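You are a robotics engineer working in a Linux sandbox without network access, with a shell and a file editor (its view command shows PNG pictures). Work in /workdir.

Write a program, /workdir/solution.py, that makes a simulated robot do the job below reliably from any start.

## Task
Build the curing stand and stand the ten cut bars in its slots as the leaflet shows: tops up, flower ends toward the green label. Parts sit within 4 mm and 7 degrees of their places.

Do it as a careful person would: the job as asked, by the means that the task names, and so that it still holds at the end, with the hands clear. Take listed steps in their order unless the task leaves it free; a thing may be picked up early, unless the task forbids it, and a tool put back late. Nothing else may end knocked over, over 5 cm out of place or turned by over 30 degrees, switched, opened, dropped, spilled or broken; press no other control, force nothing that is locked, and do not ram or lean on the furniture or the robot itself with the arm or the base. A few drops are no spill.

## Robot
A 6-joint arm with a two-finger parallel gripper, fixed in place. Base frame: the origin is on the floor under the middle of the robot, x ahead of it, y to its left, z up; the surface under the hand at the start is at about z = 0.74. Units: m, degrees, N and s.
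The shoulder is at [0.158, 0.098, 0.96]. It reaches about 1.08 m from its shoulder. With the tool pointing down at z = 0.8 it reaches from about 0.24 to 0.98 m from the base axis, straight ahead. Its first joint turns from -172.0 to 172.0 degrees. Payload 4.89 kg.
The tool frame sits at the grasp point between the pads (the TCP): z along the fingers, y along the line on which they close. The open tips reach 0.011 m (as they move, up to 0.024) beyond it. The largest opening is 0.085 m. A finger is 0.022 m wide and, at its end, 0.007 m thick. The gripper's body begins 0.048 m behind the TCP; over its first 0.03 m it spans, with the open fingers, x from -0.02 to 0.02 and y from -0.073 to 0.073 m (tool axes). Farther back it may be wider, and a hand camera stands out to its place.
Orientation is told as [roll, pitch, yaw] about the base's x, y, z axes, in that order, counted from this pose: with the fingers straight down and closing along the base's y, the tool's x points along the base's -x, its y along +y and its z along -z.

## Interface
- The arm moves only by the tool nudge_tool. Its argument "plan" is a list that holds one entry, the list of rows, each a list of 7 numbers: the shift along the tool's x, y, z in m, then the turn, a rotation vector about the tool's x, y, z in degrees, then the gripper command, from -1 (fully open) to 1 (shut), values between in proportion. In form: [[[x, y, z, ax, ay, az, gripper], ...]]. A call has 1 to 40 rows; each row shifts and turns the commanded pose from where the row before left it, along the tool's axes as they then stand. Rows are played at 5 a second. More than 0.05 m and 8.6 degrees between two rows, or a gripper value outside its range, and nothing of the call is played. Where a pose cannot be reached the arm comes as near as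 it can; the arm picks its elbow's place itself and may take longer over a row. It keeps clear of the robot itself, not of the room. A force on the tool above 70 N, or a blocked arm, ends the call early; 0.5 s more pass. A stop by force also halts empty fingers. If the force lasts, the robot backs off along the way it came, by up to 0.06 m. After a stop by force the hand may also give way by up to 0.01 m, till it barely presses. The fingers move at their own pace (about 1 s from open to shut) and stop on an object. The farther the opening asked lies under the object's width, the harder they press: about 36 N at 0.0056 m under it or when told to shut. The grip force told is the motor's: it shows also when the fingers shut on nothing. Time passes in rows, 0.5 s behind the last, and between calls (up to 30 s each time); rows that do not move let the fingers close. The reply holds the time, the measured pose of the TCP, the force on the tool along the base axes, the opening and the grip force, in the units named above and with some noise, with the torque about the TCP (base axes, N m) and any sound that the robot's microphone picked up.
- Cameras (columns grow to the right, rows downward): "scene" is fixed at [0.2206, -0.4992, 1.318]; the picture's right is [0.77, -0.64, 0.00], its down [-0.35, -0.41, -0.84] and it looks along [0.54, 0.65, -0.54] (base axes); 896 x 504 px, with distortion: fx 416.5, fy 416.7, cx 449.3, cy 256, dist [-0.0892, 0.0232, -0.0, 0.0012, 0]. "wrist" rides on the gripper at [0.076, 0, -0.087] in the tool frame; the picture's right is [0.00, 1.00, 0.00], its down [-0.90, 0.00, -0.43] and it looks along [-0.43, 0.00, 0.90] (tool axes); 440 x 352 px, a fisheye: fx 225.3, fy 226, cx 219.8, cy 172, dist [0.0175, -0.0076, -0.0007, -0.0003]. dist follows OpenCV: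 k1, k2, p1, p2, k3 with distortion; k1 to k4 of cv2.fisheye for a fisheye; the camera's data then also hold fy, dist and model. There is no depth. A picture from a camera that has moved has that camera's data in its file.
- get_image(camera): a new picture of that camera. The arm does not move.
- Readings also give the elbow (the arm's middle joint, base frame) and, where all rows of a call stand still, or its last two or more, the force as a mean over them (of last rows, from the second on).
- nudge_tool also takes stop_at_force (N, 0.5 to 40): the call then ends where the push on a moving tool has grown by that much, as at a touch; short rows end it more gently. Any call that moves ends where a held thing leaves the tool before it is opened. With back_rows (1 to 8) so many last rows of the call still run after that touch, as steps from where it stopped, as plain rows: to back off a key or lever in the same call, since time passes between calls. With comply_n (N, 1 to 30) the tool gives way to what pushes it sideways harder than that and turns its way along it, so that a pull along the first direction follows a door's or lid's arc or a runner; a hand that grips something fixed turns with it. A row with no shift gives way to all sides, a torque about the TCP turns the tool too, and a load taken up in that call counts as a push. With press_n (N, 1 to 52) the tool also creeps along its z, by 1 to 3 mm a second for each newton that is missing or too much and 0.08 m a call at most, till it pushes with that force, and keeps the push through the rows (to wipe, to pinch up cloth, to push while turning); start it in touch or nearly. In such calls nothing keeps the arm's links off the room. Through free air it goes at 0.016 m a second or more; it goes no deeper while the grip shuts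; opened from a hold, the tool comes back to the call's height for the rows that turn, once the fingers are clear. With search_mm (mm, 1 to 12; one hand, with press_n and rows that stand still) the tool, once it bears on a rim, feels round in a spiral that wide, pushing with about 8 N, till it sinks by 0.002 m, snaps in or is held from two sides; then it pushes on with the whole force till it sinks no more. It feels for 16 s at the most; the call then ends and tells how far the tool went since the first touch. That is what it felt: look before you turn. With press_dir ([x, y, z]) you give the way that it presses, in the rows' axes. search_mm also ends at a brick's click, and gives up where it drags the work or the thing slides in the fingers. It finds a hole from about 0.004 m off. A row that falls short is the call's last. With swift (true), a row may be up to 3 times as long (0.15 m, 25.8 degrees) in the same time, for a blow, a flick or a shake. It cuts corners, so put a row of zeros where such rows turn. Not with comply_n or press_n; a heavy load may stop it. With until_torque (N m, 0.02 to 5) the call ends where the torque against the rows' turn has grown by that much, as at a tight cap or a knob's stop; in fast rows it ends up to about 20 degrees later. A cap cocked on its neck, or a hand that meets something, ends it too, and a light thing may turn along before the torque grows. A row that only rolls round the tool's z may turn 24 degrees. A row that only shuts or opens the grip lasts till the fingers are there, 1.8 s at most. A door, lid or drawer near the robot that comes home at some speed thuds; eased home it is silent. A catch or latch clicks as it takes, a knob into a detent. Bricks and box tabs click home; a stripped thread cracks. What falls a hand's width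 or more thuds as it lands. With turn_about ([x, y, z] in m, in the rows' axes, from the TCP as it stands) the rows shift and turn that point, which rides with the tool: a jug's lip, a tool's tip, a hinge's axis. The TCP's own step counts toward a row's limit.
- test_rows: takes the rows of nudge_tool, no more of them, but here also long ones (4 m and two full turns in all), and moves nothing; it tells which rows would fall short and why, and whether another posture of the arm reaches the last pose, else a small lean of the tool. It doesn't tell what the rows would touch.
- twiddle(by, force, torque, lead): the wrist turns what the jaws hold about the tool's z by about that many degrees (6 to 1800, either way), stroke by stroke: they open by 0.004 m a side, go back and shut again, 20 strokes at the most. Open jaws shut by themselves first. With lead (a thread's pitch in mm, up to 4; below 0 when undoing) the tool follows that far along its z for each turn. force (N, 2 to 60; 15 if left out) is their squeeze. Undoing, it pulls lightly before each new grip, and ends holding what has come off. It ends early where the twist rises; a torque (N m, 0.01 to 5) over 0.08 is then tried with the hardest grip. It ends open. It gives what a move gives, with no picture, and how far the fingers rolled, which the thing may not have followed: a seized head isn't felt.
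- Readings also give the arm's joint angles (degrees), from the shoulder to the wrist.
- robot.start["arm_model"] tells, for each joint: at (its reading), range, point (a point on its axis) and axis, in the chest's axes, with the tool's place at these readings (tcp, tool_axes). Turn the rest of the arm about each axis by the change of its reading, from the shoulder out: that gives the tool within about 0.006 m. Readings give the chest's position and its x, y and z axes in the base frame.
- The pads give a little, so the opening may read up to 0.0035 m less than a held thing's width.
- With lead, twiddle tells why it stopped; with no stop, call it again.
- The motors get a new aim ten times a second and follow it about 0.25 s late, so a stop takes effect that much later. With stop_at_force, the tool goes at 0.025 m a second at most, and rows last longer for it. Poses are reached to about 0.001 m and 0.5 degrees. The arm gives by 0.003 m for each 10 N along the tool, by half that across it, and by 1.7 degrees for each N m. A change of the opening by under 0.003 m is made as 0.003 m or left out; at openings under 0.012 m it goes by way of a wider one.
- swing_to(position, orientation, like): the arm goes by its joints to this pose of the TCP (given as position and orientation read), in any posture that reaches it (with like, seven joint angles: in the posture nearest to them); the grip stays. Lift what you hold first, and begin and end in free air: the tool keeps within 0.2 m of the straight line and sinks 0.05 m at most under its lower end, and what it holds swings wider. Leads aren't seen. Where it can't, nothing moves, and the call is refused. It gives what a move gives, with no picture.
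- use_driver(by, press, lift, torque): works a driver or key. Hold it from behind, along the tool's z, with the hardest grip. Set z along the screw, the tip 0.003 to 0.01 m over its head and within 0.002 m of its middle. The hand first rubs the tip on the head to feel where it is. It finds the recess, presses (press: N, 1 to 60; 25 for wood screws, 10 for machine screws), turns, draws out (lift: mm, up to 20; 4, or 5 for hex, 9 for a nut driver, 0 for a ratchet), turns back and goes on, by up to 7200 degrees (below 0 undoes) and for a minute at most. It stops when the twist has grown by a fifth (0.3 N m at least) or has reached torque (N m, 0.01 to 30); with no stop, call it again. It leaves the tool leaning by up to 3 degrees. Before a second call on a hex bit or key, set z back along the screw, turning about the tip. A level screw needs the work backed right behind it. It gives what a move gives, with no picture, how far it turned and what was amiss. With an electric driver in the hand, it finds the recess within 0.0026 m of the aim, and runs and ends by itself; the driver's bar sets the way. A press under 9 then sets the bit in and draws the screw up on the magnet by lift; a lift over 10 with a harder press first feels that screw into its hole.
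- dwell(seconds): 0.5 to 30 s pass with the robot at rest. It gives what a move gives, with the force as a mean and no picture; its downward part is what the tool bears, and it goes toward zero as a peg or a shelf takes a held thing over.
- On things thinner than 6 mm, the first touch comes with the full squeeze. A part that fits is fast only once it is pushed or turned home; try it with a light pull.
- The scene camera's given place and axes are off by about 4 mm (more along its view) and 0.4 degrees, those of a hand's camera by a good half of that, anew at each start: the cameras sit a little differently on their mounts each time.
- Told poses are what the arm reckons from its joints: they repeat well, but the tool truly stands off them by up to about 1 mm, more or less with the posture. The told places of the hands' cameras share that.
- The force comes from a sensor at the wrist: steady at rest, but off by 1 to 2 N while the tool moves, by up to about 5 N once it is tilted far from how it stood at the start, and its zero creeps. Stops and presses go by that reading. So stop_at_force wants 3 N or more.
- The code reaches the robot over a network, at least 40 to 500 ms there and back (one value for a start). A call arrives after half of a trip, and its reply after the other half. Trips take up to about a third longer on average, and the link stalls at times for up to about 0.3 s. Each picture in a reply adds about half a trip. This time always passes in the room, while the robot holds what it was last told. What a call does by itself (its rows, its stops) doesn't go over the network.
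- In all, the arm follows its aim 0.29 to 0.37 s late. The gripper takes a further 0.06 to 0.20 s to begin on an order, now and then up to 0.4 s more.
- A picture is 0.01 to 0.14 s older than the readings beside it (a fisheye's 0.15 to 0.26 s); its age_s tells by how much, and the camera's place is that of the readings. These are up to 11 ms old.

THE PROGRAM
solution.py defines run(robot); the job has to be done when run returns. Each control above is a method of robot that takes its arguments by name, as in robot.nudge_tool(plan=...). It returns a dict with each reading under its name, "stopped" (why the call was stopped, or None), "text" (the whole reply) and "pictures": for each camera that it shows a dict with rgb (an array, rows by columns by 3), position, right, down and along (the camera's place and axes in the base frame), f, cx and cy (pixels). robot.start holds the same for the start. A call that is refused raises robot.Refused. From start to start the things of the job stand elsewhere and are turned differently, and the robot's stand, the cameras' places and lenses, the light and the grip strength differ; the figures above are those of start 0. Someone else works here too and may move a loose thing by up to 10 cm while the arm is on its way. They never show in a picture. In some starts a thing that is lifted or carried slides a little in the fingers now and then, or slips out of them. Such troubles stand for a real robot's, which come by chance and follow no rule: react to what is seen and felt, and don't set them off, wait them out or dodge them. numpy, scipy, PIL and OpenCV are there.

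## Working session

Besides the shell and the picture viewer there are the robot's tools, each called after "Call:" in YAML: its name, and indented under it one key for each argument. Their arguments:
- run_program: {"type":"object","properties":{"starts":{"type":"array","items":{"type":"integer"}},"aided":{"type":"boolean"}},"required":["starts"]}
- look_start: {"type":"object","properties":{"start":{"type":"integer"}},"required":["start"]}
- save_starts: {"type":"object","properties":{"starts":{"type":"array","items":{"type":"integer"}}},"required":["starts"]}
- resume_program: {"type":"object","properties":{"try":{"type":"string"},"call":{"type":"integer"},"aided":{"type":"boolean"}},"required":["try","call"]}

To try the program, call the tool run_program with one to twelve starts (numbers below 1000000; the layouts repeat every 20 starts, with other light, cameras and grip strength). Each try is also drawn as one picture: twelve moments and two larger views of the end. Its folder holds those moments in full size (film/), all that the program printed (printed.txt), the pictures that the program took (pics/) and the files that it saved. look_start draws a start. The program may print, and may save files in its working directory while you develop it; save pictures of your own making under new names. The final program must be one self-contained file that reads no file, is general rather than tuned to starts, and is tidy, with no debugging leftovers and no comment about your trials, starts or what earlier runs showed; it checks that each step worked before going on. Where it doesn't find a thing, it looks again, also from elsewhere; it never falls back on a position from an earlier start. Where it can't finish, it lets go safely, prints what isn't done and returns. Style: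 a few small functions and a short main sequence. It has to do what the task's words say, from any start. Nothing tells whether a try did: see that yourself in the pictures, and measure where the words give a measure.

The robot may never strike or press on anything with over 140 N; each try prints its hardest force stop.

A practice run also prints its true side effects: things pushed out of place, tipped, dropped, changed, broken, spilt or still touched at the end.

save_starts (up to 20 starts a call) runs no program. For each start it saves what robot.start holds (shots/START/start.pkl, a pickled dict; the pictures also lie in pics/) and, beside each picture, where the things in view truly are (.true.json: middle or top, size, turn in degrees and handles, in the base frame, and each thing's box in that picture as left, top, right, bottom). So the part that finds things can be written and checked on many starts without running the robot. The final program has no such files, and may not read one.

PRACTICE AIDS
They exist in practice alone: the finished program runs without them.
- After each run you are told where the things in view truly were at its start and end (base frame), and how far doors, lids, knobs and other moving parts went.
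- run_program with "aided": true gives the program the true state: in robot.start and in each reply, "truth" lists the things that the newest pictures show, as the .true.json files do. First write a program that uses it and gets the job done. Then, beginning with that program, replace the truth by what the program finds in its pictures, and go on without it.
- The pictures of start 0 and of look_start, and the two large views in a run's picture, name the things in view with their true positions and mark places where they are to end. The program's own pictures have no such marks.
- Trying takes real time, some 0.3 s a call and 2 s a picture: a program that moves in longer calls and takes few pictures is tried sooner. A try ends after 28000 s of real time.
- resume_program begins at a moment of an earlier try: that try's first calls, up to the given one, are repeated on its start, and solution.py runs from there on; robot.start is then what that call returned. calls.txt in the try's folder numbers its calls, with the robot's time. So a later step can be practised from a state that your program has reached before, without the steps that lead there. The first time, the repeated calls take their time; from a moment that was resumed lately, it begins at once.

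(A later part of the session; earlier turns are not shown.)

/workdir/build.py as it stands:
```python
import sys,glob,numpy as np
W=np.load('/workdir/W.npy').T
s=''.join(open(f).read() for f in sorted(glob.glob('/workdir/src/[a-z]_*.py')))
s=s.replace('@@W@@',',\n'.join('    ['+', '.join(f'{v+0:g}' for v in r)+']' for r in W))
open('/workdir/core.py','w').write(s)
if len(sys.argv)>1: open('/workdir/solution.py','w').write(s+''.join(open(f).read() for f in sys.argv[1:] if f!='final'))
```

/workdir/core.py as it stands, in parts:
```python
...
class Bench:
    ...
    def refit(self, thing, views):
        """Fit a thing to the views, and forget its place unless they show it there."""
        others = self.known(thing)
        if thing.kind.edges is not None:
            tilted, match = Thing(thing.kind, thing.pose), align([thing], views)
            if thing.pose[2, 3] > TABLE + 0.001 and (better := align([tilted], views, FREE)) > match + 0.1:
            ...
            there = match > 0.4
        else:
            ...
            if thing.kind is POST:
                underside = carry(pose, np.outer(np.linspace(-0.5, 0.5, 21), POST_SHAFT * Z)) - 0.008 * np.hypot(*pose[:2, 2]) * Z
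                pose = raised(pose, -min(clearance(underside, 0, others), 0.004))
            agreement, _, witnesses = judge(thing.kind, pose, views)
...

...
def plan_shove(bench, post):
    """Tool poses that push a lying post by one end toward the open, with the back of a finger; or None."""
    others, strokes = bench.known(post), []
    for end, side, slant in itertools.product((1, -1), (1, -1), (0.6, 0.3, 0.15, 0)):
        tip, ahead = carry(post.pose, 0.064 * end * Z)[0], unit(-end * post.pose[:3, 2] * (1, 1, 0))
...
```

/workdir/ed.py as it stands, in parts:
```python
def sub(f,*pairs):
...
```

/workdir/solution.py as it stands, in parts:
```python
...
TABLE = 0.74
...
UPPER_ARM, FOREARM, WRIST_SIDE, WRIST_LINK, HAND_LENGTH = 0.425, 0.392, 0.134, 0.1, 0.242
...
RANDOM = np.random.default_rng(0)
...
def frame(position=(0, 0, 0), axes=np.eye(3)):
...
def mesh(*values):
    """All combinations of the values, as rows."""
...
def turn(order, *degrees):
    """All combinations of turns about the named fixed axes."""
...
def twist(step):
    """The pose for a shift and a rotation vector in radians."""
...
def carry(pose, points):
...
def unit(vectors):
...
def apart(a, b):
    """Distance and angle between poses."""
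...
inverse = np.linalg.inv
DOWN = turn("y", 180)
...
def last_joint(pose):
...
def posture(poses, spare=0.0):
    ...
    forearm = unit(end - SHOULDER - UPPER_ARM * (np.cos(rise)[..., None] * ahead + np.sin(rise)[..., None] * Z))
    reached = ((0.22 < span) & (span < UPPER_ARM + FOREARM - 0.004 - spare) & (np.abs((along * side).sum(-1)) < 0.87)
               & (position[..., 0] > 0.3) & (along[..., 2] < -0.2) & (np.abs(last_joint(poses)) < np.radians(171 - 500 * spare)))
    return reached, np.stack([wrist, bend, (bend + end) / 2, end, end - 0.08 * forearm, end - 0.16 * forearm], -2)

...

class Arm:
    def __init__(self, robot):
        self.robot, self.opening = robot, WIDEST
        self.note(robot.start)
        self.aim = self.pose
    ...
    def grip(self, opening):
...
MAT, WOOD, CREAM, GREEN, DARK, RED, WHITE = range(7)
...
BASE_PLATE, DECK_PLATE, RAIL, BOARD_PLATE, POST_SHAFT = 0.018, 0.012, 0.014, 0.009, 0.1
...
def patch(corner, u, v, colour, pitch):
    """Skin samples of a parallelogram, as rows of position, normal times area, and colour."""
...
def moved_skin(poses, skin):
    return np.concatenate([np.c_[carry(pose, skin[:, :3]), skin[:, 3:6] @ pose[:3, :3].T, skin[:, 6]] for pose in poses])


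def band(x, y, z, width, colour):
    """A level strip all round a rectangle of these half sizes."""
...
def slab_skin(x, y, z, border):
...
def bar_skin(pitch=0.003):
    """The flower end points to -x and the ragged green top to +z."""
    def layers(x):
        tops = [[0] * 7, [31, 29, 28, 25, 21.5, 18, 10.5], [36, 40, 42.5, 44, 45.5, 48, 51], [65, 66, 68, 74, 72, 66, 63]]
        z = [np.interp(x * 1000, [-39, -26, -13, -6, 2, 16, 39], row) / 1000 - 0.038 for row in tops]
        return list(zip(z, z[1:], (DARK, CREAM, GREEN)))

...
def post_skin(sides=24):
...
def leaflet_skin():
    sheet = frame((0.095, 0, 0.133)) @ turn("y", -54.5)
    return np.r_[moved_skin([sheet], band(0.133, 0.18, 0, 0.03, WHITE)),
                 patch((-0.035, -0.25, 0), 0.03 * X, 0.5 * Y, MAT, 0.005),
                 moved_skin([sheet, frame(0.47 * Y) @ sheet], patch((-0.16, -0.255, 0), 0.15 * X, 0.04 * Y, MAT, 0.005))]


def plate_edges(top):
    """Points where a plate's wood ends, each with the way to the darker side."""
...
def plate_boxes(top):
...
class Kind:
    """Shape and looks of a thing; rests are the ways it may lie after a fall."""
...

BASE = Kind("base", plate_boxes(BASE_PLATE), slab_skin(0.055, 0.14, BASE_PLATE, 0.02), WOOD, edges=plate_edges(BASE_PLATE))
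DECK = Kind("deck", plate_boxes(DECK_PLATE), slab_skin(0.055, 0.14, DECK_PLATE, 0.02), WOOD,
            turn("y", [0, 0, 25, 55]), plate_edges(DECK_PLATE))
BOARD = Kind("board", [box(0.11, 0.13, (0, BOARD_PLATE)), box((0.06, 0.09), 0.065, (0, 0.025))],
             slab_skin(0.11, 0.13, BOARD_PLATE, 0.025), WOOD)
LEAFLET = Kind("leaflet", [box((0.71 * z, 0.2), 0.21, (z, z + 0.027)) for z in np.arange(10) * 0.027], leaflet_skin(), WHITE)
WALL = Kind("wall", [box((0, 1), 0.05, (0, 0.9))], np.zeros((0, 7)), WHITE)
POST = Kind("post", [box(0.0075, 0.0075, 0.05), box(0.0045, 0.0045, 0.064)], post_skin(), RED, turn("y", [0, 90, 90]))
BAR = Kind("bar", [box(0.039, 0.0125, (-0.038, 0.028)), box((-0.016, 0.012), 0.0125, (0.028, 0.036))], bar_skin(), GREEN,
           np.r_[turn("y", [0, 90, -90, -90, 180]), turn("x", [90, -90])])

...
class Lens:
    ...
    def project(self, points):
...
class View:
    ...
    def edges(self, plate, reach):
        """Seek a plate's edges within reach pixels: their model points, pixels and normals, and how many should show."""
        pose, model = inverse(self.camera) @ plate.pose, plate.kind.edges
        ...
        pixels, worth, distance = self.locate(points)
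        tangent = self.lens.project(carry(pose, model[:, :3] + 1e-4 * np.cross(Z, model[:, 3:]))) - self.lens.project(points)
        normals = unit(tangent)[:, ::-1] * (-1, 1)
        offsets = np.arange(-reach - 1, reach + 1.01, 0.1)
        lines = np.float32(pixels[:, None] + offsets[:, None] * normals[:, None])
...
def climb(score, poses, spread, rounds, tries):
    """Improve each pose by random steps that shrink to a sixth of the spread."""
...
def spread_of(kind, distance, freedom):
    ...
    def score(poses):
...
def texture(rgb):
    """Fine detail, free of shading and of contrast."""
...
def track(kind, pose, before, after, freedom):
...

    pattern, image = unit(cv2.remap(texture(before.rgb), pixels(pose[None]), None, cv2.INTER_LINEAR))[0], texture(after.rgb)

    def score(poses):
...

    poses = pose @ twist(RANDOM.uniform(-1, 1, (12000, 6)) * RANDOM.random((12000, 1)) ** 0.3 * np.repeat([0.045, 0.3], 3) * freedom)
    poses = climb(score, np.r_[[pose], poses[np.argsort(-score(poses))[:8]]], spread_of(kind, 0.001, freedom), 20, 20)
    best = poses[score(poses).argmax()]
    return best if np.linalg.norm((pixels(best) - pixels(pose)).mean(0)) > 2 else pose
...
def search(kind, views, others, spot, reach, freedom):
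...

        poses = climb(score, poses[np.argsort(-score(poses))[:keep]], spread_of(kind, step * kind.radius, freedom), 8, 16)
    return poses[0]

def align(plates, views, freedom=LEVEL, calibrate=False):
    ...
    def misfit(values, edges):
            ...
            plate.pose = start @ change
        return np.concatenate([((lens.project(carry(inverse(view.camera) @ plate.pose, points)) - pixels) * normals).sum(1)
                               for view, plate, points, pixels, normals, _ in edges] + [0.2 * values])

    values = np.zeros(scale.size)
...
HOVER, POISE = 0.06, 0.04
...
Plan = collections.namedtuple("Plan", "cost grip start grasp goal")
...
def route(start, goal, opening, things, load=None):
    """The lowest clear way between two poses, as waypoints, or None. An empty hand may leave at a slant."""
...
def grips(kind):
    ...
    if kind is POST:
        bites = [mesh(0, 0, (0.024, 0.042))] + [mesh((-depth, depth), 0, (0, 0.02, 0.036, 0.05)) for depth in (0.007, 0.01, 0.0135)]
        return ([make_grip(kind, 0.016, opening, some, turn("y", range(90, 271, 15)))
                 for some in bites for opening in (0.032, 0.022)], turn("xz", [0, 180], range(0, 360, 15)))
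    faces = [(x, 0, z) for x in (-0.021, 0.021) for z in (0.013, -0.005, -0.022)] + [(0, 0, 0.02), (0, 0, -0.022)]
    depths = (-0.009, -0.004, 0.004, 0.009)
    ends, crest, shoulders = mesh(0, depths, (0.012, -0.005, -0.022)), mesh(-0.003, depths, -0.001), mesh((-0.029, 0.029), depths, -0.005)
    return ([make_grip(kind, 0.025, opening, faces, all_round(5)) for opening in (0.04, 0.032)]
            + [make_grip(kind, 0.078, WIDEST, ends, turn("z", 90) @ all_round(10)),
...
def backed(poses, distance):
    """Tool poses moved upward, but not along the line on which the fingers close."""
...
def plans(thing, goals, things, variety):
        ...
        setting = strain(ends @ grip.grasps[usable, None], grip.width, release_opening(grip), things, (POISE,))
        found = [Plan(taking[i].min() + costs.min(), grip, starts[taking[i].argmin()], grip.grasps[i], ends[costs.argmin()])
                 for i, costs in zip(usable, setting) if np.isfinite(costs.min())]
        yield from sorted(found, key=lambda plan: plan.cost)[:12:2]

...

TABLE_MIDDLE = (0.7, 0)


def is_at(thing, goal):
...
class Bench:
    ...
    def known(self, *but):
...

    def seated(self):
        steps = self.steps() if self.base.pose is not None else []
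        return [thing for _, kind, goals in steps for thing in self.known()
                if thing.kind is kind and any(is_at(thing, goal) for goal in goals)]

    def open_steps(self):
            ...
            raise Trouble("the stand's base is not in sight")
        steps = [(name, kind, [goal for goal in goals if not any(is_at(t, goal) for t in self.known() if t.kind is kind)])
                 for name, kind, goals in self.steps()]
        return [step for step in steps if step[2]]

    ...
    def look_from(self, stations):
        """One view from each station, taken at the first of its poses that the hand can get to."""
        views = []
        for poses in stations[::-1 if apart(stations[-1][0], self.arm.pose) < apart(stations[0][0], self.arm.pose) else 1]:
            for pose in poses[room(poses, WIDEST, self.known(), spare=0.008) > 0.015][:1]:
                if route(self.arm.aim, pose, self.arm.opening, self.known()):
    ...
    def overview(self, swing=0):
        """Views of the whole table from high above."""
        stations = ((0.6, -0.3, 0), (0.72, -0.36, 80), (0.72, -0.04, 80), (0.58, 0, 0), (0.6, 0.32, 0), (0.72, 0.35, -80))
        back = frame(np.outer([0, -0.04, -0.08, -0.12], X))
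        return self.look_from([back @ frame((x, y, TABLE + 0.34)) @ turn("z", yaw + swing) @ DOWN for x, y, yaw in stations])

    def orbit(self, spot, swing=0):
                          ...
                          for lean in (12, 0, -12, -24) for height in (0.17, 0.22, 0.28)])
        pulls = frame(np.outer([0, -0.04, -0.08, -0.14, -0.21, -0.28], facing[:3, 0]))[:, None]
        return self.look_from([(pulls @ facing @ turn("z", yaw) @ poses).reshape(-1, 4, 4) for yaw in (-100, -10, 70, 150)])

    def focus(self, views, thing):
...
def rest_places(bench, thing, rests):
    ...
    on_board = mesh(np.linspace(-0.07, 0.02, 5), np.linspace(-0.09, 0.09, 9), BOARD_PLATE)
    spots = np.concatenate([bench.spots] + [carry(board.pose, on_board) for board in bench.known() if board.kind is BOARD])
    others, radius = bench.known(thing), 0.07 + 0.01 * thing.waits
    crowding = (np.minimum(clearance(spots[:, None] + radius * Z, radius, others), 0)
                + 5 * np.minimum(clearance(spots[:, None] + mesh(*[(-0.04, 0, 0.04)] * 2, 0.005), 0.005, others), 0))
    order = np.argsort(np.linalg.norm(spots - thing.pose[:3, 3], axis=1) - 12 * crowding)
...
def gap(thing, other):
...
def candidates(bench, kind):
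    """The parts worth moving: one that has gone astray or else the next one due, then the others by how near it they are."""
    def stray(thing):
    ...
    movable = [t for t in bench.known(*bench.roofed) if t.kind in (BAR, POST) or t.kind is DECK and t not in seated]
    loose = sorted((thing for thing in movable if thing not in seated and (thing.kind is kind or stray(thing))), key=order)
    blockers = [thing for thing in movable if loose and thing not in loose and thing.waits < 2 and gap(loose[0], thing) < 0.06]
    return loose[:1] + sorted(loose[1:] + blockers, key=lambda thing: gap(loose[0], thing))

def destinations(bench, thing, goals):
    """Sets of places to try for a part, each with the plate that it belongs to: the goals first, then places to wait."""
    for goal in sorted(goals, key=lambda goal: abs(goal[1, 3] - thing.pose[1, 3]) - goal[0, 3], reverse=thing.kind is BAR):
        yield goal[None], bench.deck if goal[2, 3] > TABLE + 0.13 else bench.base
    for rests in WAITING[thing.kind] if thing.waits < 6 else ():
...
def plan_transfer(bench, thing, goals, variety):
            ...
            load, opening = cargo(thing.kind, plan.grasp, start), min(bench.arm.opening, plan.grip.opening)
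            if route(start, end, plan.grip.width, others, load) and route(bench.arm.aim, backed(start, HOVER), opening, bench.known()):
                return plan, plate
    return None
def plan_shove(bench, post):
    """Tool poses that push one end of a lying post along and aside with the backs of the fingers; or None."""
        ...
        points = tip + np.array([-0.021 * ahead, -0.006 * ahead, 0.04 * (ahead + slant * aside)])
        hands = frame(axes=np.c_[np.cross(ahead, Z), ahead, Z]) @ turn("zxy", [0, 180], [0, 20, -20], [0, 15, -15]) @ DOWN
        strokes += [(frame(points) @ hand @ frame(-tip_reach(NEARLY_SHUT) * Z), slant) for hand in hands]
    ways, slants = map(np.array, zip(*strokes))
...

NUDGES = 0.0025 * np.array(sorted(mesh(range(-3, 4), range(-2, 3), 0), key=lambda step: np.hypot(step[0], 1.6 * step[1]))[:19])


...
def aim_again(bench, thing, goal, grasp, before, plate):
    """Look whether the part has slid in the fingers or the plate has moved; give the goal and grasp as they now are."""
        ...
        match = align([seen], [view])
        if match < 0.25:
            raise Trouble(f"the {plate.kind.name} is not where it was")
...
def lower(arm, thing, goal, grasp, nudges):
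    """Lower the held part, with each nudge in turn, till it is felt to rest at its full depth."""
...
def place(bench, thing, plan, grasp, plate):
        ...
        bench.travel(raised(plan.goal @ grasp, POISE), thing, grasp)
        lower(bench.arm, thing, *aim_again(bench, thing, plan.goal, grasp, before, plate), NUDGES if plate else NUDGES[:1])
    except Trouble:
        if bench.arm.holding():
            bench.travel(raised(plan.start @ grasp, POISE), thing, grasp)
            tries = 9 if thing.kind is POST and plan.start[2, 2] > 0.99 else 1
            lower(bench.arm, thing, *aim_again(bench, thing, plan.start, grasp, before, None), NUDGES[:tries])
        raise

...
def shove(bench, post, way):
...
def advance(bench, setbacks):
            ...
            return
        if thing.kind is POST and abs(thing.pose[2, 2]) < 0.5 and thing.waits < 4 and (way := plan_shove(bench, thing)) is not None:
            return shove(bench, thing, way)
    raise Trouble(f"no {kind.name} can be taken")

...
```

```bash
cd /workdir && cat tail.py ed.py plantest.py odd.sh; ls runs | tail -30
```

```text
# ---------------------------------------------------------------- dev tail
import pickle, time, traceback
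_LOG = open('log.txt', 'w'); _S = dict(n=0, t=0, truth=[], bench=None, views=[], last=None)
def _log(*a): print('[%d %.0f]' % (_S['n'], _S['t']), *a, file=_LOG, flush=True)
_print = print
def print(*a, **k):
    _print(*a, **k)
    if 'file' not in k: _log('PRINT', *a)
class _Spy:
    def __init__(s, robot): s._r = robot; s.start = robot.start; s.Refused = robot.Refused
    def __getattr__(s, name):
        def call(**k):
            r = getattr(s._r, name)(**k); _S['n'] += 1; _S['t'] = r.get('t', _S['t'])
            if r.get('truth') is not None: _S['truth'] = r['truth']
            if name == 'get_image': _S['last'] = r['pictures'][k['camera']]
            else: _S['reply'] = r
            if r.get('stopped') and 'as was asked' not in r['stopped']: _log('STOP', r['stopped'], r.get('contact_force'))
            if r.get('heard'): _log('HEARD', r['heard'])
            for key in r:
                if 'reach' in key: _log('REACH', key, r[key])
            return r
        return call
_NAMES = dict(base='base', deck='deck', post='post', bar='soap')
def _centre(t): return (t.pose @ frame((0, 0, dict(base=.016, deck=.013).get(t.kind.name, 0))))[:3, 3]
def _err(t):
    if t.pose is None: return t.kind.name + ' ?'
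    c = _centre(t); s = '%s(%.0f %.0f %.0f)' % (t.kind.name, *(c * 1000))
    T = [u for u in _S['truth'] if _NAMES.get(t.kind.name, '#') in u['name']]
    if T:
        u = min(T, key=lambda u: np.linalg.norm(c - u['centre']))
        s += ' e(%.1f %.1f %.1f) tilt %s' % (*((c - u['centre']) * 1000), u.get('tilt'))
        if t.kind is not POST and t.pose[2, 2] > .9: s += '/%.1f dyaw %.1f' % (np.degrees(np.arccos(min(1, t.pose[2, 2]))), (np.degrees(np.arctan2(t.pose[1, 0], t.pose[0, 0])) - u['yaw']) % 180 - 90)
    return s
def _wrap(owner, name, after):
    f = getattr(owner, name) if owner else globals()[name]
    def g(*a, **k):
        t0 = time.process_time()
        r = f(*a, **k); after(r, time.process_time() - t0, *a, **k); return r
    setattr(owner, name, g) if owner else globals().__setitem__(name, g)
def _desc(T): return '%+.0f/%.0f' % (np.degrees(np.arccos(min(1, -T[2, 2]))) * np.sign(T[0, 2] + 1e-6), np.degrees(last_joint(T)))
def _looked(r, dt, b):
    _S['bench'] = b
    _S['views'].append(dict(n=_S['n'], pic=_S['last'], hand=b.arm.pose, width=b.arm.width, truth=_S['truth'], poses=[t.pose for t in b.things], mount=b.lens.mount, tint=b.lens.tint))
_wrap(Bench, 'look', _looked)
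_wrap(Bench, 'survey', lambda r, dt, b, spot, *a, **k: _log('survey', np.round(spot[:2], 3), '%.0fs' % dt, 'missing', [t.kind.name for t in b.missing()], *['\n      ' + _err(t) for t in b.known() if np.linalg.norm(t.pose[:2, 3] - spot[:2]) < .19]))
_wrap(None, 'plan_transfer', lambda r, dt, b, t, *a: _log('choose %.0fs' % dt, (_err(t), r[0].grip.opening if r[0].grip.opening < WIDEST else r[0].grip.width, _desc(r[0].start @ r[0].grasp), _desc(r[0].goal @ r[0].grasp), np.round(r[0].goal[:3, 3], 3).tolist(), r[1] and r[1].kind.name)) if r else _log('NOPLAN %.0fs' % dt, _err(t)))
_wrap(None, 'plan_shove', lambda r, dt, b, t: _log('SHOVE', r is not None and np.int32(r[:, :3, 3] * 1e3).tolist()))
_wrap(None, 'pick', lambda r, dt, b, t, p: _log('picked w %.1f f %.0f' % (b.arm.width * 1000, _S['reply']['finger_force'])))
_wrap(None, 'place', lambda r, dt, b, t, *a: _log('placed', _err(t), 'F', _S['reply']['contact_force']))
_wrap(None, 'align', lambda r, dt, p, v, *a, **k: _log('  align %.2f' % r, len(v), _err(p[0])))
_wrap(None, 'judge', lambda r, dt, kind, pose, v: _log('  judge', _err(Thing(kind, pose)), len(v), np.round(r, 2)) if len(v) < 3 else None)
def _tracked(r, dt, kind, pose, before, after, f):
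    d = inverse(pose) @ r
    _S['views'][-1]['track'] = (kind.name, pose, f)
    _log('  track %.1fs' % dt, np.round(d[:3, 3] * 1000, 1), np.round(Rotation.from_matrix(d[:3, :3]).as_rotvec(degrees=True), 1), 'was', _err(Thing(kind, after.camera @ pose)).split(' e')[-1], 'now', _err(Thing(kind, after.camera @ r)).split(' e')[-1])
_wrap(None, 'track', _tracked)
def _moved(r, dt, arm, *g, **k):
    if k.get('touch') == 5: _log('  touch', r, 'dz %.1f' % ((arm.pose[2, 3] - g[0][2, 3] - .008) * 1000), _S['reply']['contact_force'], _S['reply']['moment'])
_wrap(Arm, 'move', _moved)
def _aimed(r, dt, b, t, goal, grasp, *a):
    was = b.arm.pose @ inverse(grasp); d = inverse(was) @ t.pose
    _log('  aim', _err(Thing(t.kind, was)).split(' e')[-1].split('/')[0], '' if np.allclose(d, np.eye(4), atol=1e-5) else '> %s r%.1f' % (_err(t).split(' e')[-1].split(' t')[0], Rotation.from_matrix(d[:3, :3]).as_rotvec(degrees=True) @ np.abs(grasp[:3, 1])))
_wrap(None, 'aim_again', _aimed)
_fm = Bench.find_missing
def _find_missing(self, *a):
    m = self.missing(); _fm(self, *a)
    for t in m:
        if t.pose is not None and _S['n'] > 40: _log('FOUND', _err(t).split('/')[0])
Bench.find_missing = _find_missing
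_run = run
def run(robot):
    try: _run(_Spy(robot))
    except Exception: _log(traceback.format_exc()); _print(traceback.format_exc()[-400:])
    _log('cpu %.0f' % time.process_time())
    pickle.dump(_S['views'], open('views.pkl', 'wb'))
def sub(f,*pairs):
    s=open(f).read()
    for a,b in zip(pairs[::2],pairs[1::2]):
        assert s.count(a)==1,(s.count(a),a)
        s=s.replace(a,b)
    open(f,'w').write(s)
def cut(f,a,b,new):
    s=open(f).read(); i=s.index(a); j=s.index(b,i+1) if b else len(s)
    open(f,'w').write(s[:i]+new+s[j:])
A,B,C,D,E=['/workdir/src/'+n+'.py' for n in ('a_base','b_models','c_vision','d_plan','e_main')]
import sys,time,json,pickle; sys.path.insert(0,'/workdir')
from core import *
def mkbench(i):
    T={}
    for c in ('scene','wrist'):
        for t in json.load(open(f'/workdir/shots/{i}/pics/000_{c}.true.json'))['things']: T[(t['name'],tuple(t['centre']))]=t
    class R: start=pickle.load(open(f'/workdir/shots/{i}/start.pkl','rb'))
    b=Bench(R); g=lambda n:sorted([t for t in T.values() if n in t['name']],key=lambda t:t['centre'][1])
    P=lambda t:frame(t['centre'])@turn('z',t['yaw']+90)
    b.base.pose=raised(P(g('base')[0]),-.016); b.deck.pose=raised(P(g('deck')[0]),-.013); b.things[2].pose=b.base.pose@frame((.11,0,0))
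    po=g('post')
    for k in (0,1): b.things[3+k].pose=(P(po[2*k])+P(po[2*k+1]))/2@frame((-.075,0,-.075))
    for k in range(4): b.things[5+k].pose=P(po[k])
    for k,t in enumerate(g('soap')): b.things[9+k].pose=P(t)@turn('y',-90)
    x,y=b.base.pose[:2,3]; b.walls=[Thing(WALL,frame((x-.67,y+.665,TABLE))),Thing(WALL,frame((x+.08,y-.7,TABLE)))]
    b.spots=mesh(np.arange(-.21,.15,.02)+x,np.arange(-.56,.56,.02)+y,TABLE); b.spots=b.spots[np.hypot(*b.spots.T[:2])<.82]
    return b
def choose(b,kind,goals,v):
    for t in candidates(b,kind):
        if f:=plan_transfer(b,t,goals if t.kind is kind and t not in b.seated() else [],v): return (t,*f)
        if t.kind is POST and abs(t.pose[2,2])<.5 and plan_shove(b,t) is not None: raise Trouble('shove')
    raise Trouble('stuck')
def desc(T): return '%+.0f/%.0f'%(np.degrees(np.arccos(min(1,-T[2,2])))*np.sign(T[0,2]+1e-6),np.degrees(last_joint(T)))
if __name__=='__main__':
  for i in map(int,sys.argv[1:]):
    b=mkbench(i); t0=time.time(); print(i,end=': ')
    for n in range(30):
        if not b.open_steps(): break
        name,kind,goals=b.open_steps()[0]; c=choose(b,kind,goals,0)
        if not c: print('STUCK',name,end=' '); break
        th,pl,plate=c; w=route(pl.start@pl.grasp,raised(pl.goal@pl.grasp,.035),pl.grip.width,b.known(th),carry(inverse(pl.grasp),th.kind.shell))
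        print(kind.name[0]+('' if plate else '*')+'%.0f'%(pl.grip.opening*1000),desc(pl.start@pl.grasp)+'>'+desc(pl.goal@pl.grasp),'^%.0f'%(1000*(w[0][2,3]-(pl.start@pl.grasp)[2,3])),end='; ')
        th.pose=pl.goal; b.arm.aim=raised(pl.goal@pl.grasp,.04)
    print('%.0fs'%(time.time()-t0))
#!/bin/bash
# only the unusual lines of the summary
/workdir/py /workdir/sm.py $1 | sed 's/<FOUND/<F/g; s/!\([0-9]*\) test drop//; s/DROP at/D/' | grep -E '==|<|!|\*|dz.*dz|dz-?[4-9]|dz1[0-9]| (78|74|67) .* w[67]' | grep -vE '^[0-9]+ deck 78 [^<]*dz-?[0-2]\.[0-9]$' | cut -c1-${2:-190}
011_start4
011_start41
011_start49
011_start5
011_start58
011_start64
011_start7
012_start8
013_start8
014_start0
014_start11
014_start2
014_start64
015_start0
015_start11
015_start2
015_start64
016_start1
016_start3
016_start5
016_start6
017_start2
017_start4
017_start7
018_start4
019_start4
020_start10
020_start12
020_start9
021_start2
```

```bash
cd /workdir && cp -r src src_bak5 && rm -f src/collect1.py.bak && awk 'length>120 {print FILENAME":"FNR": "length}' src/[a-e]_*.py | wc -l; awk 'length>120 {print FILENAME":"FNR": "length}' src/[a-e]_*.py | tr '\n' ' '; which black ruff pyflakes flake8 pycodestyle; nproc; cat sm.py; ls runs/020_start10; head -c 1500 runs/020_start10/calls.txt
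```

```text
33
src/a_base.py:104: 129 src/b_models.py:34: 121 src/b_models.py:51: 122 src/b_models.py:82: 121 src/b_models.py:136: 123 src/b_models.py:141: 125 src/b_models.py:144: 121 src/c_vision.py:126: 121 src/c_vision.py:130: 125 src/c_vision.py:202: 124 src/c_vision.py:209: 133 src/c_vision.py:250: 122 src/c_vision.py:264: 123 src/d_plan.py:75: 132 src/d_plan.py:80: 138 src/d_plan.py:118: 124 src/e_main.py:81: 122 src/e_main.py:99: 123 src/e_main.py:111: 122 src/e_main.py:113: 125 src/e_main.py:123: 124 src/e_main.py:140: 130 src/e_main.py:230: 123 src/e_main.py:246: 125 src/e_main.py:257: 123 src/e_main.py:258: 127 src/e_main.py:263: 121 src/e_main.py:264: 123 src/e_main.py:280: 135 src/e_main.py:292: 122 src/e_main.py:302: 127 src/e_main.py:369: 123 src/e_main.py:420: 132 2
# compact log summary
import sys,glob,re
for d in sorted(glob.glob('/workdir/runs/'+sys.argv[1]+'*')):
    print('==',d.split('/')[-1],end='')
    for l in open(d+'/log.txt'):
        if not l.startswith('['): continue
        n=l[1:].split()[0]; t=l.split('] ',1)[1].strip()
        if t.startswith('choose'):
            m=re.match(r"choose (\d+)s \('(\w+).*?', ([\d.]+), '(.*?)/.*?', '(.*?)/.*?', .*, (.*)\)",t)
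            print(f"\n{n} {m[2]}{'*' if m[6]=='None' else ''} {float(m[3])*1e3:.0f} {m[4]}>{m[5]}"+(f' {m[1]}s' if int(m[1])>5 else ''),end='')
        elif t.startswith('picked') and float(t.split()[2])>26: print(' w'+t.split()[2],end='')
        elif t.startswith('aim'): print(' '+t[4:].replace(' tilt ','t'),end='')
        elif t.startswith('touch'): print(' dz'+t.split()[3]+('' if 'True' in t else '!'),end='')
        elif t.startswith('align'):
            m=re.match(r"align (\S+) (\d+) (\w).*?(e\(\S+ \S+)?( \S+\) tilt.*)?$",t)
            if m[2]=='1' or float(m[1])<.6: print(f" {m[3]}{m[1][1:]}{(m[4] or 'e(')[1:]})",end='')
        elif t.startswith('PRINT'): print(f'\n  !{n}',t[6:].replace('Looking again: ','')[:70],end='')
        elif t.startswith('survey') and "missing []" not in t and int(n)>30: print(f'\n  {n}',t[:90],end='')
        elif t.startswith(('REACH','HEARD','Trace','cpu','DROP','SLIDE','FOUND','NOPLAN','SHOVE')): print(' <'+t[:60]+'>',end='')
    print()
calls.txt
film
film.png
log.txt
pics
printed.txt
solution.py
views.pkl
1 2.1 s nudge_tool
2 2.1 s get_image
3 5.2 s nudge_tool
4 5.3 s get_image
5 8.2 s nudge_tool
6 8.3 s get_image
7 11.4 s nudge_tool
8 11.4 s get_image
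9 14.3 s nudge_tool
10 14.4 s get_image
11 17.5 s nudge_tool
12 17.6 s get_image
13 25.4 s nudge_tool
14 25.4 s get_image
15 28.7 s nudge_tool
16 28.8 s get_image
17 31.9 s nudge_tool
18 31.9 s get_image
19 35.1 s nudge_tool
20 35.1 s get_image
21 38.6 s nudge_tool
22 38.9 s get_image
23 42.0 s nudge_tool
24 42.0 s get_image
25 45.2 s nudge_tool
26 45.2 s get_image
27 48.5 s nudge_tool
28 48.6 s get_image
29 60.5 s nudge_tool
30 60.5 s get_image
31 63.9 s nudge_tool
32 63.9 s get_image
33 67.0 s nudge_tool
34 67.1 s get_image
35 70.2 s nudge_tool
36 70.3 s get_image
37 77.8 s nudge_tool
38 83.3 s nudge_tool
39 83.4 s get_image
40 86.8 s nudge_tool
41 88.1 s nudge_tool
42 88.1 s get_image
43 93.5 s nudge_tool
44 93.5 s get_image
45 96.5 s nudge_tool
46 99.3 s nudge_tool
47 100.4 s nudge_tool
48 102.3 s nudge_tool
49 106.5 s nudge_tool
50 107.6 s nudge_tool
51 107.6 s get_image
52 110.8 s nudge_tool
53 112.1 s nudge_tool
54 112.1 s get_image
55 118.3 s nudge_tool
56 118.4 s get_image
57 121.3 s nudge_tool
58 123.8 s nudge_tool
59 124.9 s nudge_tool
60 126.7 s nudge_tool
61 130.6 s nudge_tool
62 131.6 s nudge_tool
63 131.7 s get_image
64 135.1 s nudge_tool
65 136.3 s nudge_tool
66 136.4 s get_image
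67 142.4 s nudge_tool
68 142.5 s get_image
69 145.5 s nudge_tool
70 148.4 s nudge_tool
71 150.1 s nudge_tool
72 151.9 s nudge_tool
73 1which: no black in (/usr/local/sbin:/usr/local/bin:/usr/sbin:/usr/bin:/sbin:/bin)
which: no ruff in (/usr/local/sbin:/usr/local/bin:/usr/sbin:/usr/bin:/sbin:/bin)
which: no pyflakes in (/usr/local/sbin:/usr/local/bin:/usr/sbin:/usr/bin:/sbin:/bin)
which: no flake8 in (/usr/local/sbin:/usr/local/bin:/usr/sbin:/usr/bin:/sbin:/bin)
which: no pycodestyle in (/usr/local/sbin:/usr/local/bin:/usr/sbin:/usr/bin:/sbin:/bin)
```

```bash
cd /workdir && cat > /tmp/t1.py <<'EOF'
from ed import *
sub(A,
'''    reached = ((0.22 < span) & (span < UPPER_ARM + FOREARM - 0.004 - spare) & (np.abs((along * side).sum(-1)) < 0.87)
               & (position[..., 0] > 0.3) & (along[..., 2] < -0.2) & (np.abs(last_joint(poses)) < np.radians(171 - 500 * spare)))
''','''    reached = (0.22 < span) & (span < UPPER_ARM + FOREARM - 0.004 - spare) & (position[..., 0] > 0.3)
    reached &= (along[..., 2] < -0.2) & (np.abs((along * side).sum(-1)) < 0.87)
    reached &= np.abs(last_joint(poses)) < np.radians(171 - 500 * spare)
''',
'''class Arm:
    def __init__''','''class Arm:
    """The robot's arm, with the pose that it was told (aim) and the pose that it reads (pose)."""

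    def __init__''')
sub(B,
'''    return np.concatenate([np.c_[carry(pose, skin[:, :3]), skin[:, 3:6] @ pose[:3, :3].T, skin[:, 6]] for pose in poses])
''','''    points, normals, colours = np.hsplit(skin, [3, 6])
    return np.concatenate([np.c_[carry(pose, points), normals @ pose[:3, :3].T, colours] for pose in poses])
''',
'''    def layers(x):
        tops = [[0] * 7, [31, 29, 28, 25, 21.5, 18, 10.5], [36, 40, 42.5, 44, 45.5, 48, 51], [65, 66, 68, 74, 72, 66, 63]]
        z = [np.interp(x * 1000, [-39, -26, -13, -6, 2, 16, 39], row) / 1000 - 0.038 for row in tops]
''','''    along, *borders = np.array([[-39, -26, -13, -6, 2, 16, 39], [0] * 7, [31, 29, 28, 25, 21.5, 18, 10.5],
                                [36, 40, 42.5, 44, 45.5, 48, 51], [65, 66, 68, 74, 72, 66, 63]]) / 1000

    def layers(x):
        z = [np.interp(x, along, border) - 0.038 for border in borders]
''',
'''BASE = Kind("base", plate_boxes(BASE_PLATE), slab_skin(0.055, 0.14, BASE_PLATE, 0.02), WOOD, edges=plate_edges(BASE_PLATE))
''','''BASE = Kind("base", plate_boxes(BASE_PLATE), slab_skin(0.055, 0.14, BASE_PLATE, 0.02), WOOD,
            edges=plate_edges(BASE_PLATE))
''',
'''            turn("y", [0, 0, 25, 55]), plate_edges(DECK_PLATE))''','''            edges=plate_edges(DECK_PLATE), rests=turn("y", [0, 0, 25, 55]))''',
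'''for z in np.arange(10) * 0.027], leaflet_skin(), WHITE)''','''for z in np.arange(10) * 0.027],
               leaflet_skin(), WHITE)''',
'''post_skin(), RED, turn("y", [0, 90, 90]))''','''post_skin(), RED,
            rests=turn("y", [0, 90, 90]))''',
'''(0.028, 0.036))], bar_skin(), GREEN,
           np.r_[''','''(0.028, 0.036))],
           bar_skin(), GREEN, rests=np.r_[''')
sub(C,
'''"""Seek a plate's edges within reach pixels: their model points, pixels and normals, and how many should show."""''',
'''"""A plate's edges within reach pixels: their model points, pixels and normals, and how many should show."""''',
'''        tangent = self.lens.project(carry(pose, model[:, :3] + 1e-4 * np.cross(Z, model[:, 3:]))) - self.lens.project(points)
        normals = unit(tangent)[:, ::-1] * (-1, 1)
''','''        onward = carry(pose, model[:, :3] + 1e-4 * np.cross(Z, model[:, 3:]))
        normals = unit(self.lens.project(onward) - self.lens.project(points))[:, ::-1] * (-1, 1)
''',
'''    pattern, image = unit(cv2.remap(texture(before.rgb), pixels(pose[None]), None, cv2.INTER_LINEAR))[0], texture(after.rgb)
''','''    pattern = unit(cv2.remap(texture(before.rgb), pixels(pose[None]), None, cv2.INTER_LINEAR))[0]
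    image = texture(after.rgb)
''',
'''    poses = pose @ twist(RANDOM.uniform(-1, 1, (12000, 6)) * RANDOM.random((12000, 1)) ** 0.3 * np.repeat([0.045, 0.3], 3) * freedom)
    poses = climb(score, np.r_[[pose], poses[np.argsort(-score(poses))[:8]]], spread_of(kind, 0.001, freedom), 20, 20)
''','''    steps = RANDOM.uniform(-1, 1, (12000, 6)) * RANDOM.random((12000, 1)) ** 0.3
    poses = pose @ twist(steps * np.repeat([0.045, 0.3], 3) * freedom)
    poses = climb(score, np.r_[[pose], poses[np.argsort(-score(poses))[:8]]], spread_of(kind, 0.001, freedom), 20, 20)
''',
'''        poses = climb(score, poses[np.argsort(-score(poses))[:keep]], spread_of(kind, step * kind.radius, freedom), 8, 16)
''','''        best = poses[np.argsort(-score(poses))[:keep]]
        poses = climb(score, best, spread_of(kind, step * kind.radius, freedom), 8, 16)
''',
'''        return np.concatenate([((lens.project(carry(inverse(view.camera) @ plate.pose, points)) - pixels) * normals).sum(1)
                               for view, plate, points, pixels, normals, _ in edges] + [0.2 * values])
''','''        errors = [(lens.project(carry(inverse(view.camera) @ plate.pose, points)) - pixels) * normals
                  for view, plate, points, pixels, normals, _ in edges]
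        return np.r_[np.concatenate(errors).sum(1), 0.2 * values]
''')
sub(D,
'''        bites = [mesh(0, 0, (0.024, 0.042))] + [mesh((-depth, depth), 0, (0, 0.02, 0.036, 0.05)) for depth in (0.007, 0.01, 0.0135)]
''','''        bites = [mesh(0, 0, (0.024, 0.042))]
        bites += [mesh((-depth, depth), 0, (0, 0.02, 0.036, 0.05)) for depth in (0.007, 0.01, 0.0135)]
''',
'''    ends, crest, shoulders = mesh(0, depths, (0.012, -0.005, -0.022)), mesh(-0.003, depths, -0.001), mesh((-0.029, 0.029), depths, -0.005)
''','''    ends = mesh(0, depths, (0.012, -0.005, -0.022))
    crest, shoulders = mesh(-0.003, depths, -0.001), mesh((-0.029, 0.029), depths, -0.005)
''',
'''        found = [Plan(taking[i].min() + costs.min(), grip, starts[taking[i].argmin()], grip.grasps[i], ends[costs.argmin()])
                 for i, costs in zip(usable, setting) if np.isfinite(costs.min())]
''','''        found = [Plan(take.min() + put.min(), grip, starts[take.argmin()], grasp, ends[put.argmin()])
                 for grasp, take, put in zip(grip.grasps[usable], taking[usable], setting) if np.isfinite(put.min())]
''')
sub(E,
'''        steps = [(name, kind, [goal for goal in goals if not any(is_at(t, goal) for t in self.known() if t.kind is kind)])
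                 for name, kind, goals in self.steps()]
''','''        steps = [(name, kind, [goal for goal in goals if not self.sitting(kind, goal)])
                 for name, kind, goals in self.steps()]
''',
'''    def seated(self):
        steps = self.steps() if self.base.pose is not None else []
        return [thing for _, kind, goals in steps for thing in self.known()
                if thing.kind is kind and any(is_at(thing, goal) for goal in goals)]
''','''    def sitting(self, kind, goal):
        return [thing for thing in self.known() if thing.kind is kind and is_at(thing, goal)]

    def seated(self):
        steps = self.steps() if self.base.pose is not None else []
        return [thing for _, kind, goals in steps for goal in goals for thing in self.sitting(kind, goal)]
''',
'''        views = []
        for poses in stations[::-1 if apart(stations[-1][0], self.arm.pose) < apart(stations[0][0], self.arm.pose) else 1]:
''','''        if apart(stations[-1][0], self.arm.pose) < apart(stations[0][0], self.arm.pose):
            stations = stations[::-1]
        views = []
        for poses in stations:
''',
'''        stations = ((0.6, -0.3, 0), (0.72, -0.36, 80), (0.72, -0.04, 80), (0.58, 0, 0), (0.6, 0.32, 0), (0.72, 0.35, -80))
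        back = frame(np.outer([0, -0.04, -0.08, -0.12], X))
        return self.look_from([back @ frame((x, y, TABLE + 0.34)) @ turn("z", yaw + swing) @ DOWN for x, y, yaw in stations])
''','''        above = frame(mesh([0, -0.04, -0.08, -0.12], 0, TABLE + 0.34))
        return self.look_from([above @ frame((x, y, 0)) @ turn("z", yaw + swing) @ DOWN for x, y, yaw in LOOKOUTS])
''',
'''TABLE_MIDDLE = (0.7, 0)
''','''TABLE_MIDDLE = (0.7, 0)
LOOKOUTS = ((0.6, -0.3, 0), (0.72, -0.36, 80), (0.72, -0.04, 80), (0.58, 0, 0), (0.6, 0.32, 0), (0.72, 0.35, -80))
''',
'''        pulls = frame(np.outer([0, -0.04, -0.08, -0.14, -0.21, -0.28], facing[:3, 0]))[:, None]
        return self.look_from([(pulls @ facing @ turn("z", yaw) @ poses).reshape(-1, 4, 4) for yaw in (-100, -10, 70, 150)])
''','''        centres = facing @ frame(np.outer([0, -0.04, -0.08, -0.14, -0.21, -0.28], X))[:, None]
        return self.look_from([(centres @ turn("z", yaw) @ poses).reshape(-1, 4, 4) for yaw in (-100, -10, 70, 150)])
''',
'''                underside = carry(pose, np.outer(np.linspace(-0.5, 0.5, 21), POST_SHAFT * Z)) - 0.008 * np.hypot(*pose[:2, 2]) * Z
''','''                axis = carry(pose, np.outer(np.linspace(-0.5, 0.5, 21), POST_SHAFT * Z))
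                underside = axis - 0.008 * np.hypot(*pose[:2, 2]) * Z
''',
'''    spots = np.concatenate([bench.spots] + [carry(board.pose, on_board) for board in bench.known() if board.kind is BOARD])
    others, radius = bench.known(thing), 0.07 + 0.01 * thing.waits
''','''    others, radius = bench.known(thing), 0.07 + 0.01 * thing.waits
    spots = np.concatenate([bench.spots] + [carry(board.pose, on_board) for board in others if board.kind is BOARD])
''',
'''"""The parts worth moving: one that has gone astray or else the next one due, then the others by how near it they are."""''',
'''"""The parts worth moving: one that has gone astray or else the next one due, then those around it."""''',
'''    loose = sorted((thing for thing in movable if thing not in seated and (thing.kind is kind or stray(thing))), key=order)
    blockers = [thing for thing in movable if loose and thing not in loose and thing.waits < 2 and gap(loose[0], thing) < 0.06]
''','''    loose = sorted((t for t in movable if t not in seated and (t.kind is kind or stray(t))), key=order)
    blockers = [t for t in movable if loose and t not in loose and t.waits < 2 and gap(loose[0], t) < 0.06]
''',
'''"""Sets of places to try for a part, each with the plate that it belongs to: the goals first, then places to wait."""
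    for goal in sorted(goals, key=lambda goal: abs(goal[1, 3] - thing.pose[1, 3]) - goal[0, 3], reverse=thing.kind is BAR):
''','''"""Sets of places to try for a part, each with its plate: the goals first, then places to wait."""
    def order(goal):
        return abs(goal[1, 3] - thing.pose[1, 3]) - goal[0, 3]

    for goal in sorted(goals, key=order, reverse=thing.kind is BAR):
''',
'''            if route(start, end, plan.grip.width, others, load) and route(bench.arm.aim, backed(start, HOVER), opening, bench.known()):
''','''            if (route(start, end, plan.grip.width, others, load)
                    and route(bench.arm.aim, backed(start, HOVER), opening, bench.known())):
''',
'''NUDGES = 0.0025 * np.array(sorted(mesh(range(-3, 4), range(-2, 3), 0), key=lambda step: np.hypot(step[0], 1.6 * step[1]))[:19])
''','''NUDGES = sorted(0.0025 * mesh(range(-3, 4), range(-2, 3), 0), key=lambda step: np.hypot(step[0], 1.6 * step[1]))[:19]
''',
'''        if match < 0.25:''','''        if match < 0.2:''',
'''            tries = 9 if thing.kind is POST and plan.start[2, 2] > 0.99 else 1
            lower(bench.arm, thing, *aim_again(bench, thing, plan.start, grasp, before, None), NUDGES[:tries])
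''','''            stood_in_hole = thing.kind is POST and plan.start[2, 2] > 0.99
            start, grasp = aim_again(bench, thing, plan.start, grasp, before, None)
            lower(bench.arm, thing, start, grasp, NUDGES[:9 if stood_in_hole else 1])
''',
'''        lower(bench.arm, thing, *aim_again(bench, thing, plan.goal, grasp, before, plate), NUDGES if plate else NUDGES[:1])
''','''        goal, held = aim_again(bench, thing, plan.goal, grasp, before, plate)
        lower(bench.arm, thing, goal, held, NUDGES if plate else NUDGES[:1])
''',
'''            start, grasp = aim_again(bench, thing, plan.start, grasp, before, None)
            lower(bench.arm, thing, start, grasp, ''','''            start, held = aim_again(bench, thing, plan.start, grasp, before, None)
            lower(bench.arm, thing, start, held, ''',
'''        if thing.kind is POST and abs(thing.pose[2, 2]) < 0.5 and thing.waits < 4 and (way := plan_shove(bench, thing)) is not None:
            return shove(bench, thing, way)
''','''        lying = thing.kind is POST and abs(thing.pose[2, 2]) < 0.5
        if lying and thing.waits < 4 and (way := plan_shove(bench, thing)) is not None:
            shove(bench, thing, way)
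            return
''')
EOF
./py /tmp/t1.py 2>&1 || (cp /tmp/t1.py . && python3 t1.py; rm t1.py); python3 build.py final; awk 'length>120 {print FNR": "length}' solution.py; wc solution.py; ./py plantest.py 0 1 11 | cut -c1-500; tail -5 solution.py
```

```text
259: 121
1043: 122
 1198  7553 60677 solution.py
0: b40 +65/1>-25/-6 ^15; b40 +70/-23>-20/5 ^165; b40 +65/-30>-25/2 ^165; b40 +65/-33>-25/-1 ^125; b40 +65/-36>-25/-3 ^90; p32 +0/-2>+0/35 ^35; p32 +0/-7>+0/48 ^35; p32 +0/6>+0/-37 ^35; p32 +0/-3>+0/-51 ^35; d78 +0/-23>+0/-1 ^125; b40 +70/-32>-20/-1 ^90; b*40 +50/6>-40/-6 ^35; b40 +0/-10>+0/-8 ^90; b*40 +55/9>-35/-4 ^35; b40 +0/-6>+0/-5 ^90; b*40 +55/13>-35/-2 ^35; b40 +0/-2>+0/2 ^35; b*40 +45/18>-45/21 ^35; b40 +0/35>+0/6 ^15; 7s
1: b40 +55/-33>-35/-5 ^60; b40 +55/-38>-35/-7 ^60; b40 +55/-42>-35/-10 ^35; b40 +55/-46>-35/-13 ^15; b40 +50/-51>-40/-14 ^15; p32 +0/-1>+0/20 ^35; p32 +0/-6>+0/32 ^35; p32 +0/0>+0/-48 ^35; p32 +0/7>+0/41 ^35; d78 +0/-20>+0/-15 ^125; b40 +50/13>-40/-14 ^165; b40 +55/17>-35/-13 ^125; b40 +55/22>-35/-10 ^35; b40 +50/27>-40/-7 ^35; b40 +50/31>-40/-4 ^15; 4s
11: b*40 +55/1>-35/-1 ^15; b40 +70/-24>-20/-5 ^90; b40 +70/-26>-20/-8 ^90; b40 +0/-1>+0/-19 ^15; b40 +70/-28>-20/-10 ^125; b40 +70/-31>-20/-13 ^90; p32 +0/-5>+0/24 ^35; p32 +15/6>+15/39 ^35; p32 +0/5>+0/-48 ^35; p32 +0/-5>+0/42 ^35; d78 +0/-28>+0/-13 ^165; b*40 +40/-50>+50/54 ^15; b40 +5/76>-5/-6 ^125; b*40 +55/4>-35/-21 ^35; b40 +20/-34>+20/-21 ^260; b*40 +50/8>-40/11 ^35; b40 +0/18>+0/-16 ^210; b*40 +55/11>-35/4 ^35; b40 +0/7>+0/-13 ^60; b*40 +50/15>-40/29 ^35; b40 +0/43>+0/-9 ^15; 9s
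            print(f"Looking again: {trouble}")
            setbacks += 1
            if setbacks == 6:
                break
    print("Not done: " + ", ".join(undone) if undone else "The stand is built and holds all ten bars.")
```

```bash
cd /workdir && sed -n '259p;1043p' solution.py && cat > t1.py <<'EOF'
from ed import *
sub(B,
'''    return np.r_[moved_skin([sheet], band(0.133, 0.18, 0, 0.03, WHITE)),
                 patch((-0.035, -0.25, 0), 0.03 * X, 0.5 * Y, MAT, 0.005),
                 moved_skin([sheet, frame(0.47 * Y) @ sheet], patch((-0.16, -0.255, 0), 0.15 * X, 0.04 * Y, MAT, 0.005))]
''','''    beside = patch((-0.16, -0.255, 0), 0.15 * X, 0.04 * Y, MAT, 0.005)
    return np.r_[moved_skin([sheet], band(0.133, 0.18, 0, 0.03, WHITE)),
                 patch((-0.035, -0.25, 0), 0.03 * X, 0.5 * Y, MAT, 0.005),
                 moved_skin([sheet, frame(0.47 * Y) @ sheet], beside)]
''')
sub(E,
'''        hands = frame(axes=np.c_[np.cross(ahead, Z), ahead, Z]) @ turn("zxy", [0, 180], [0, 20, -20], [0, 15, -15]) @ DOWN
''','''        hands = frame(axes=np.c_[np.cross(ahead, Z), ahead, Z]) @ leans @ DOWN
''',
'''    others, strokes = bench.known(post), []
''','''    others, leans, strokes = bench.known(post), turn("zxy", [0, 180], [0, 20, -20], [0, 15, -15]), []
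''')
EOF
python3 t1.py; rm t1.py; python3 build.py final; awk 'length>120 {print FNR": "length}' solution.py; ./py plantest.py 1 | cut -c1-100; md5sum solution.py
```

```text
                 moved_skin([sheet, frame(0.47 * Y) @ sheet], patch((-0.16, -0.255, 0), 0.15 * X, 0.04 * Y, MAT, 0.005))]
        hands = frame(axes=np.c_[np.cross(ahead, Z), ahead, Z]) @ turn("zxy", [0, 180], [0, 20, -20], [0, 15, -15]) @ DOWN
1: b40 +55/-33>-35/-5 ^60; b40 +55/-38>-35/-7 ^60; b40 +55/-42>-35/-10 ^35; b40 +55/-46>-35/-13 ^15;
c07e90c4cd727b352e1f60f9c504edc0  solution.py
```

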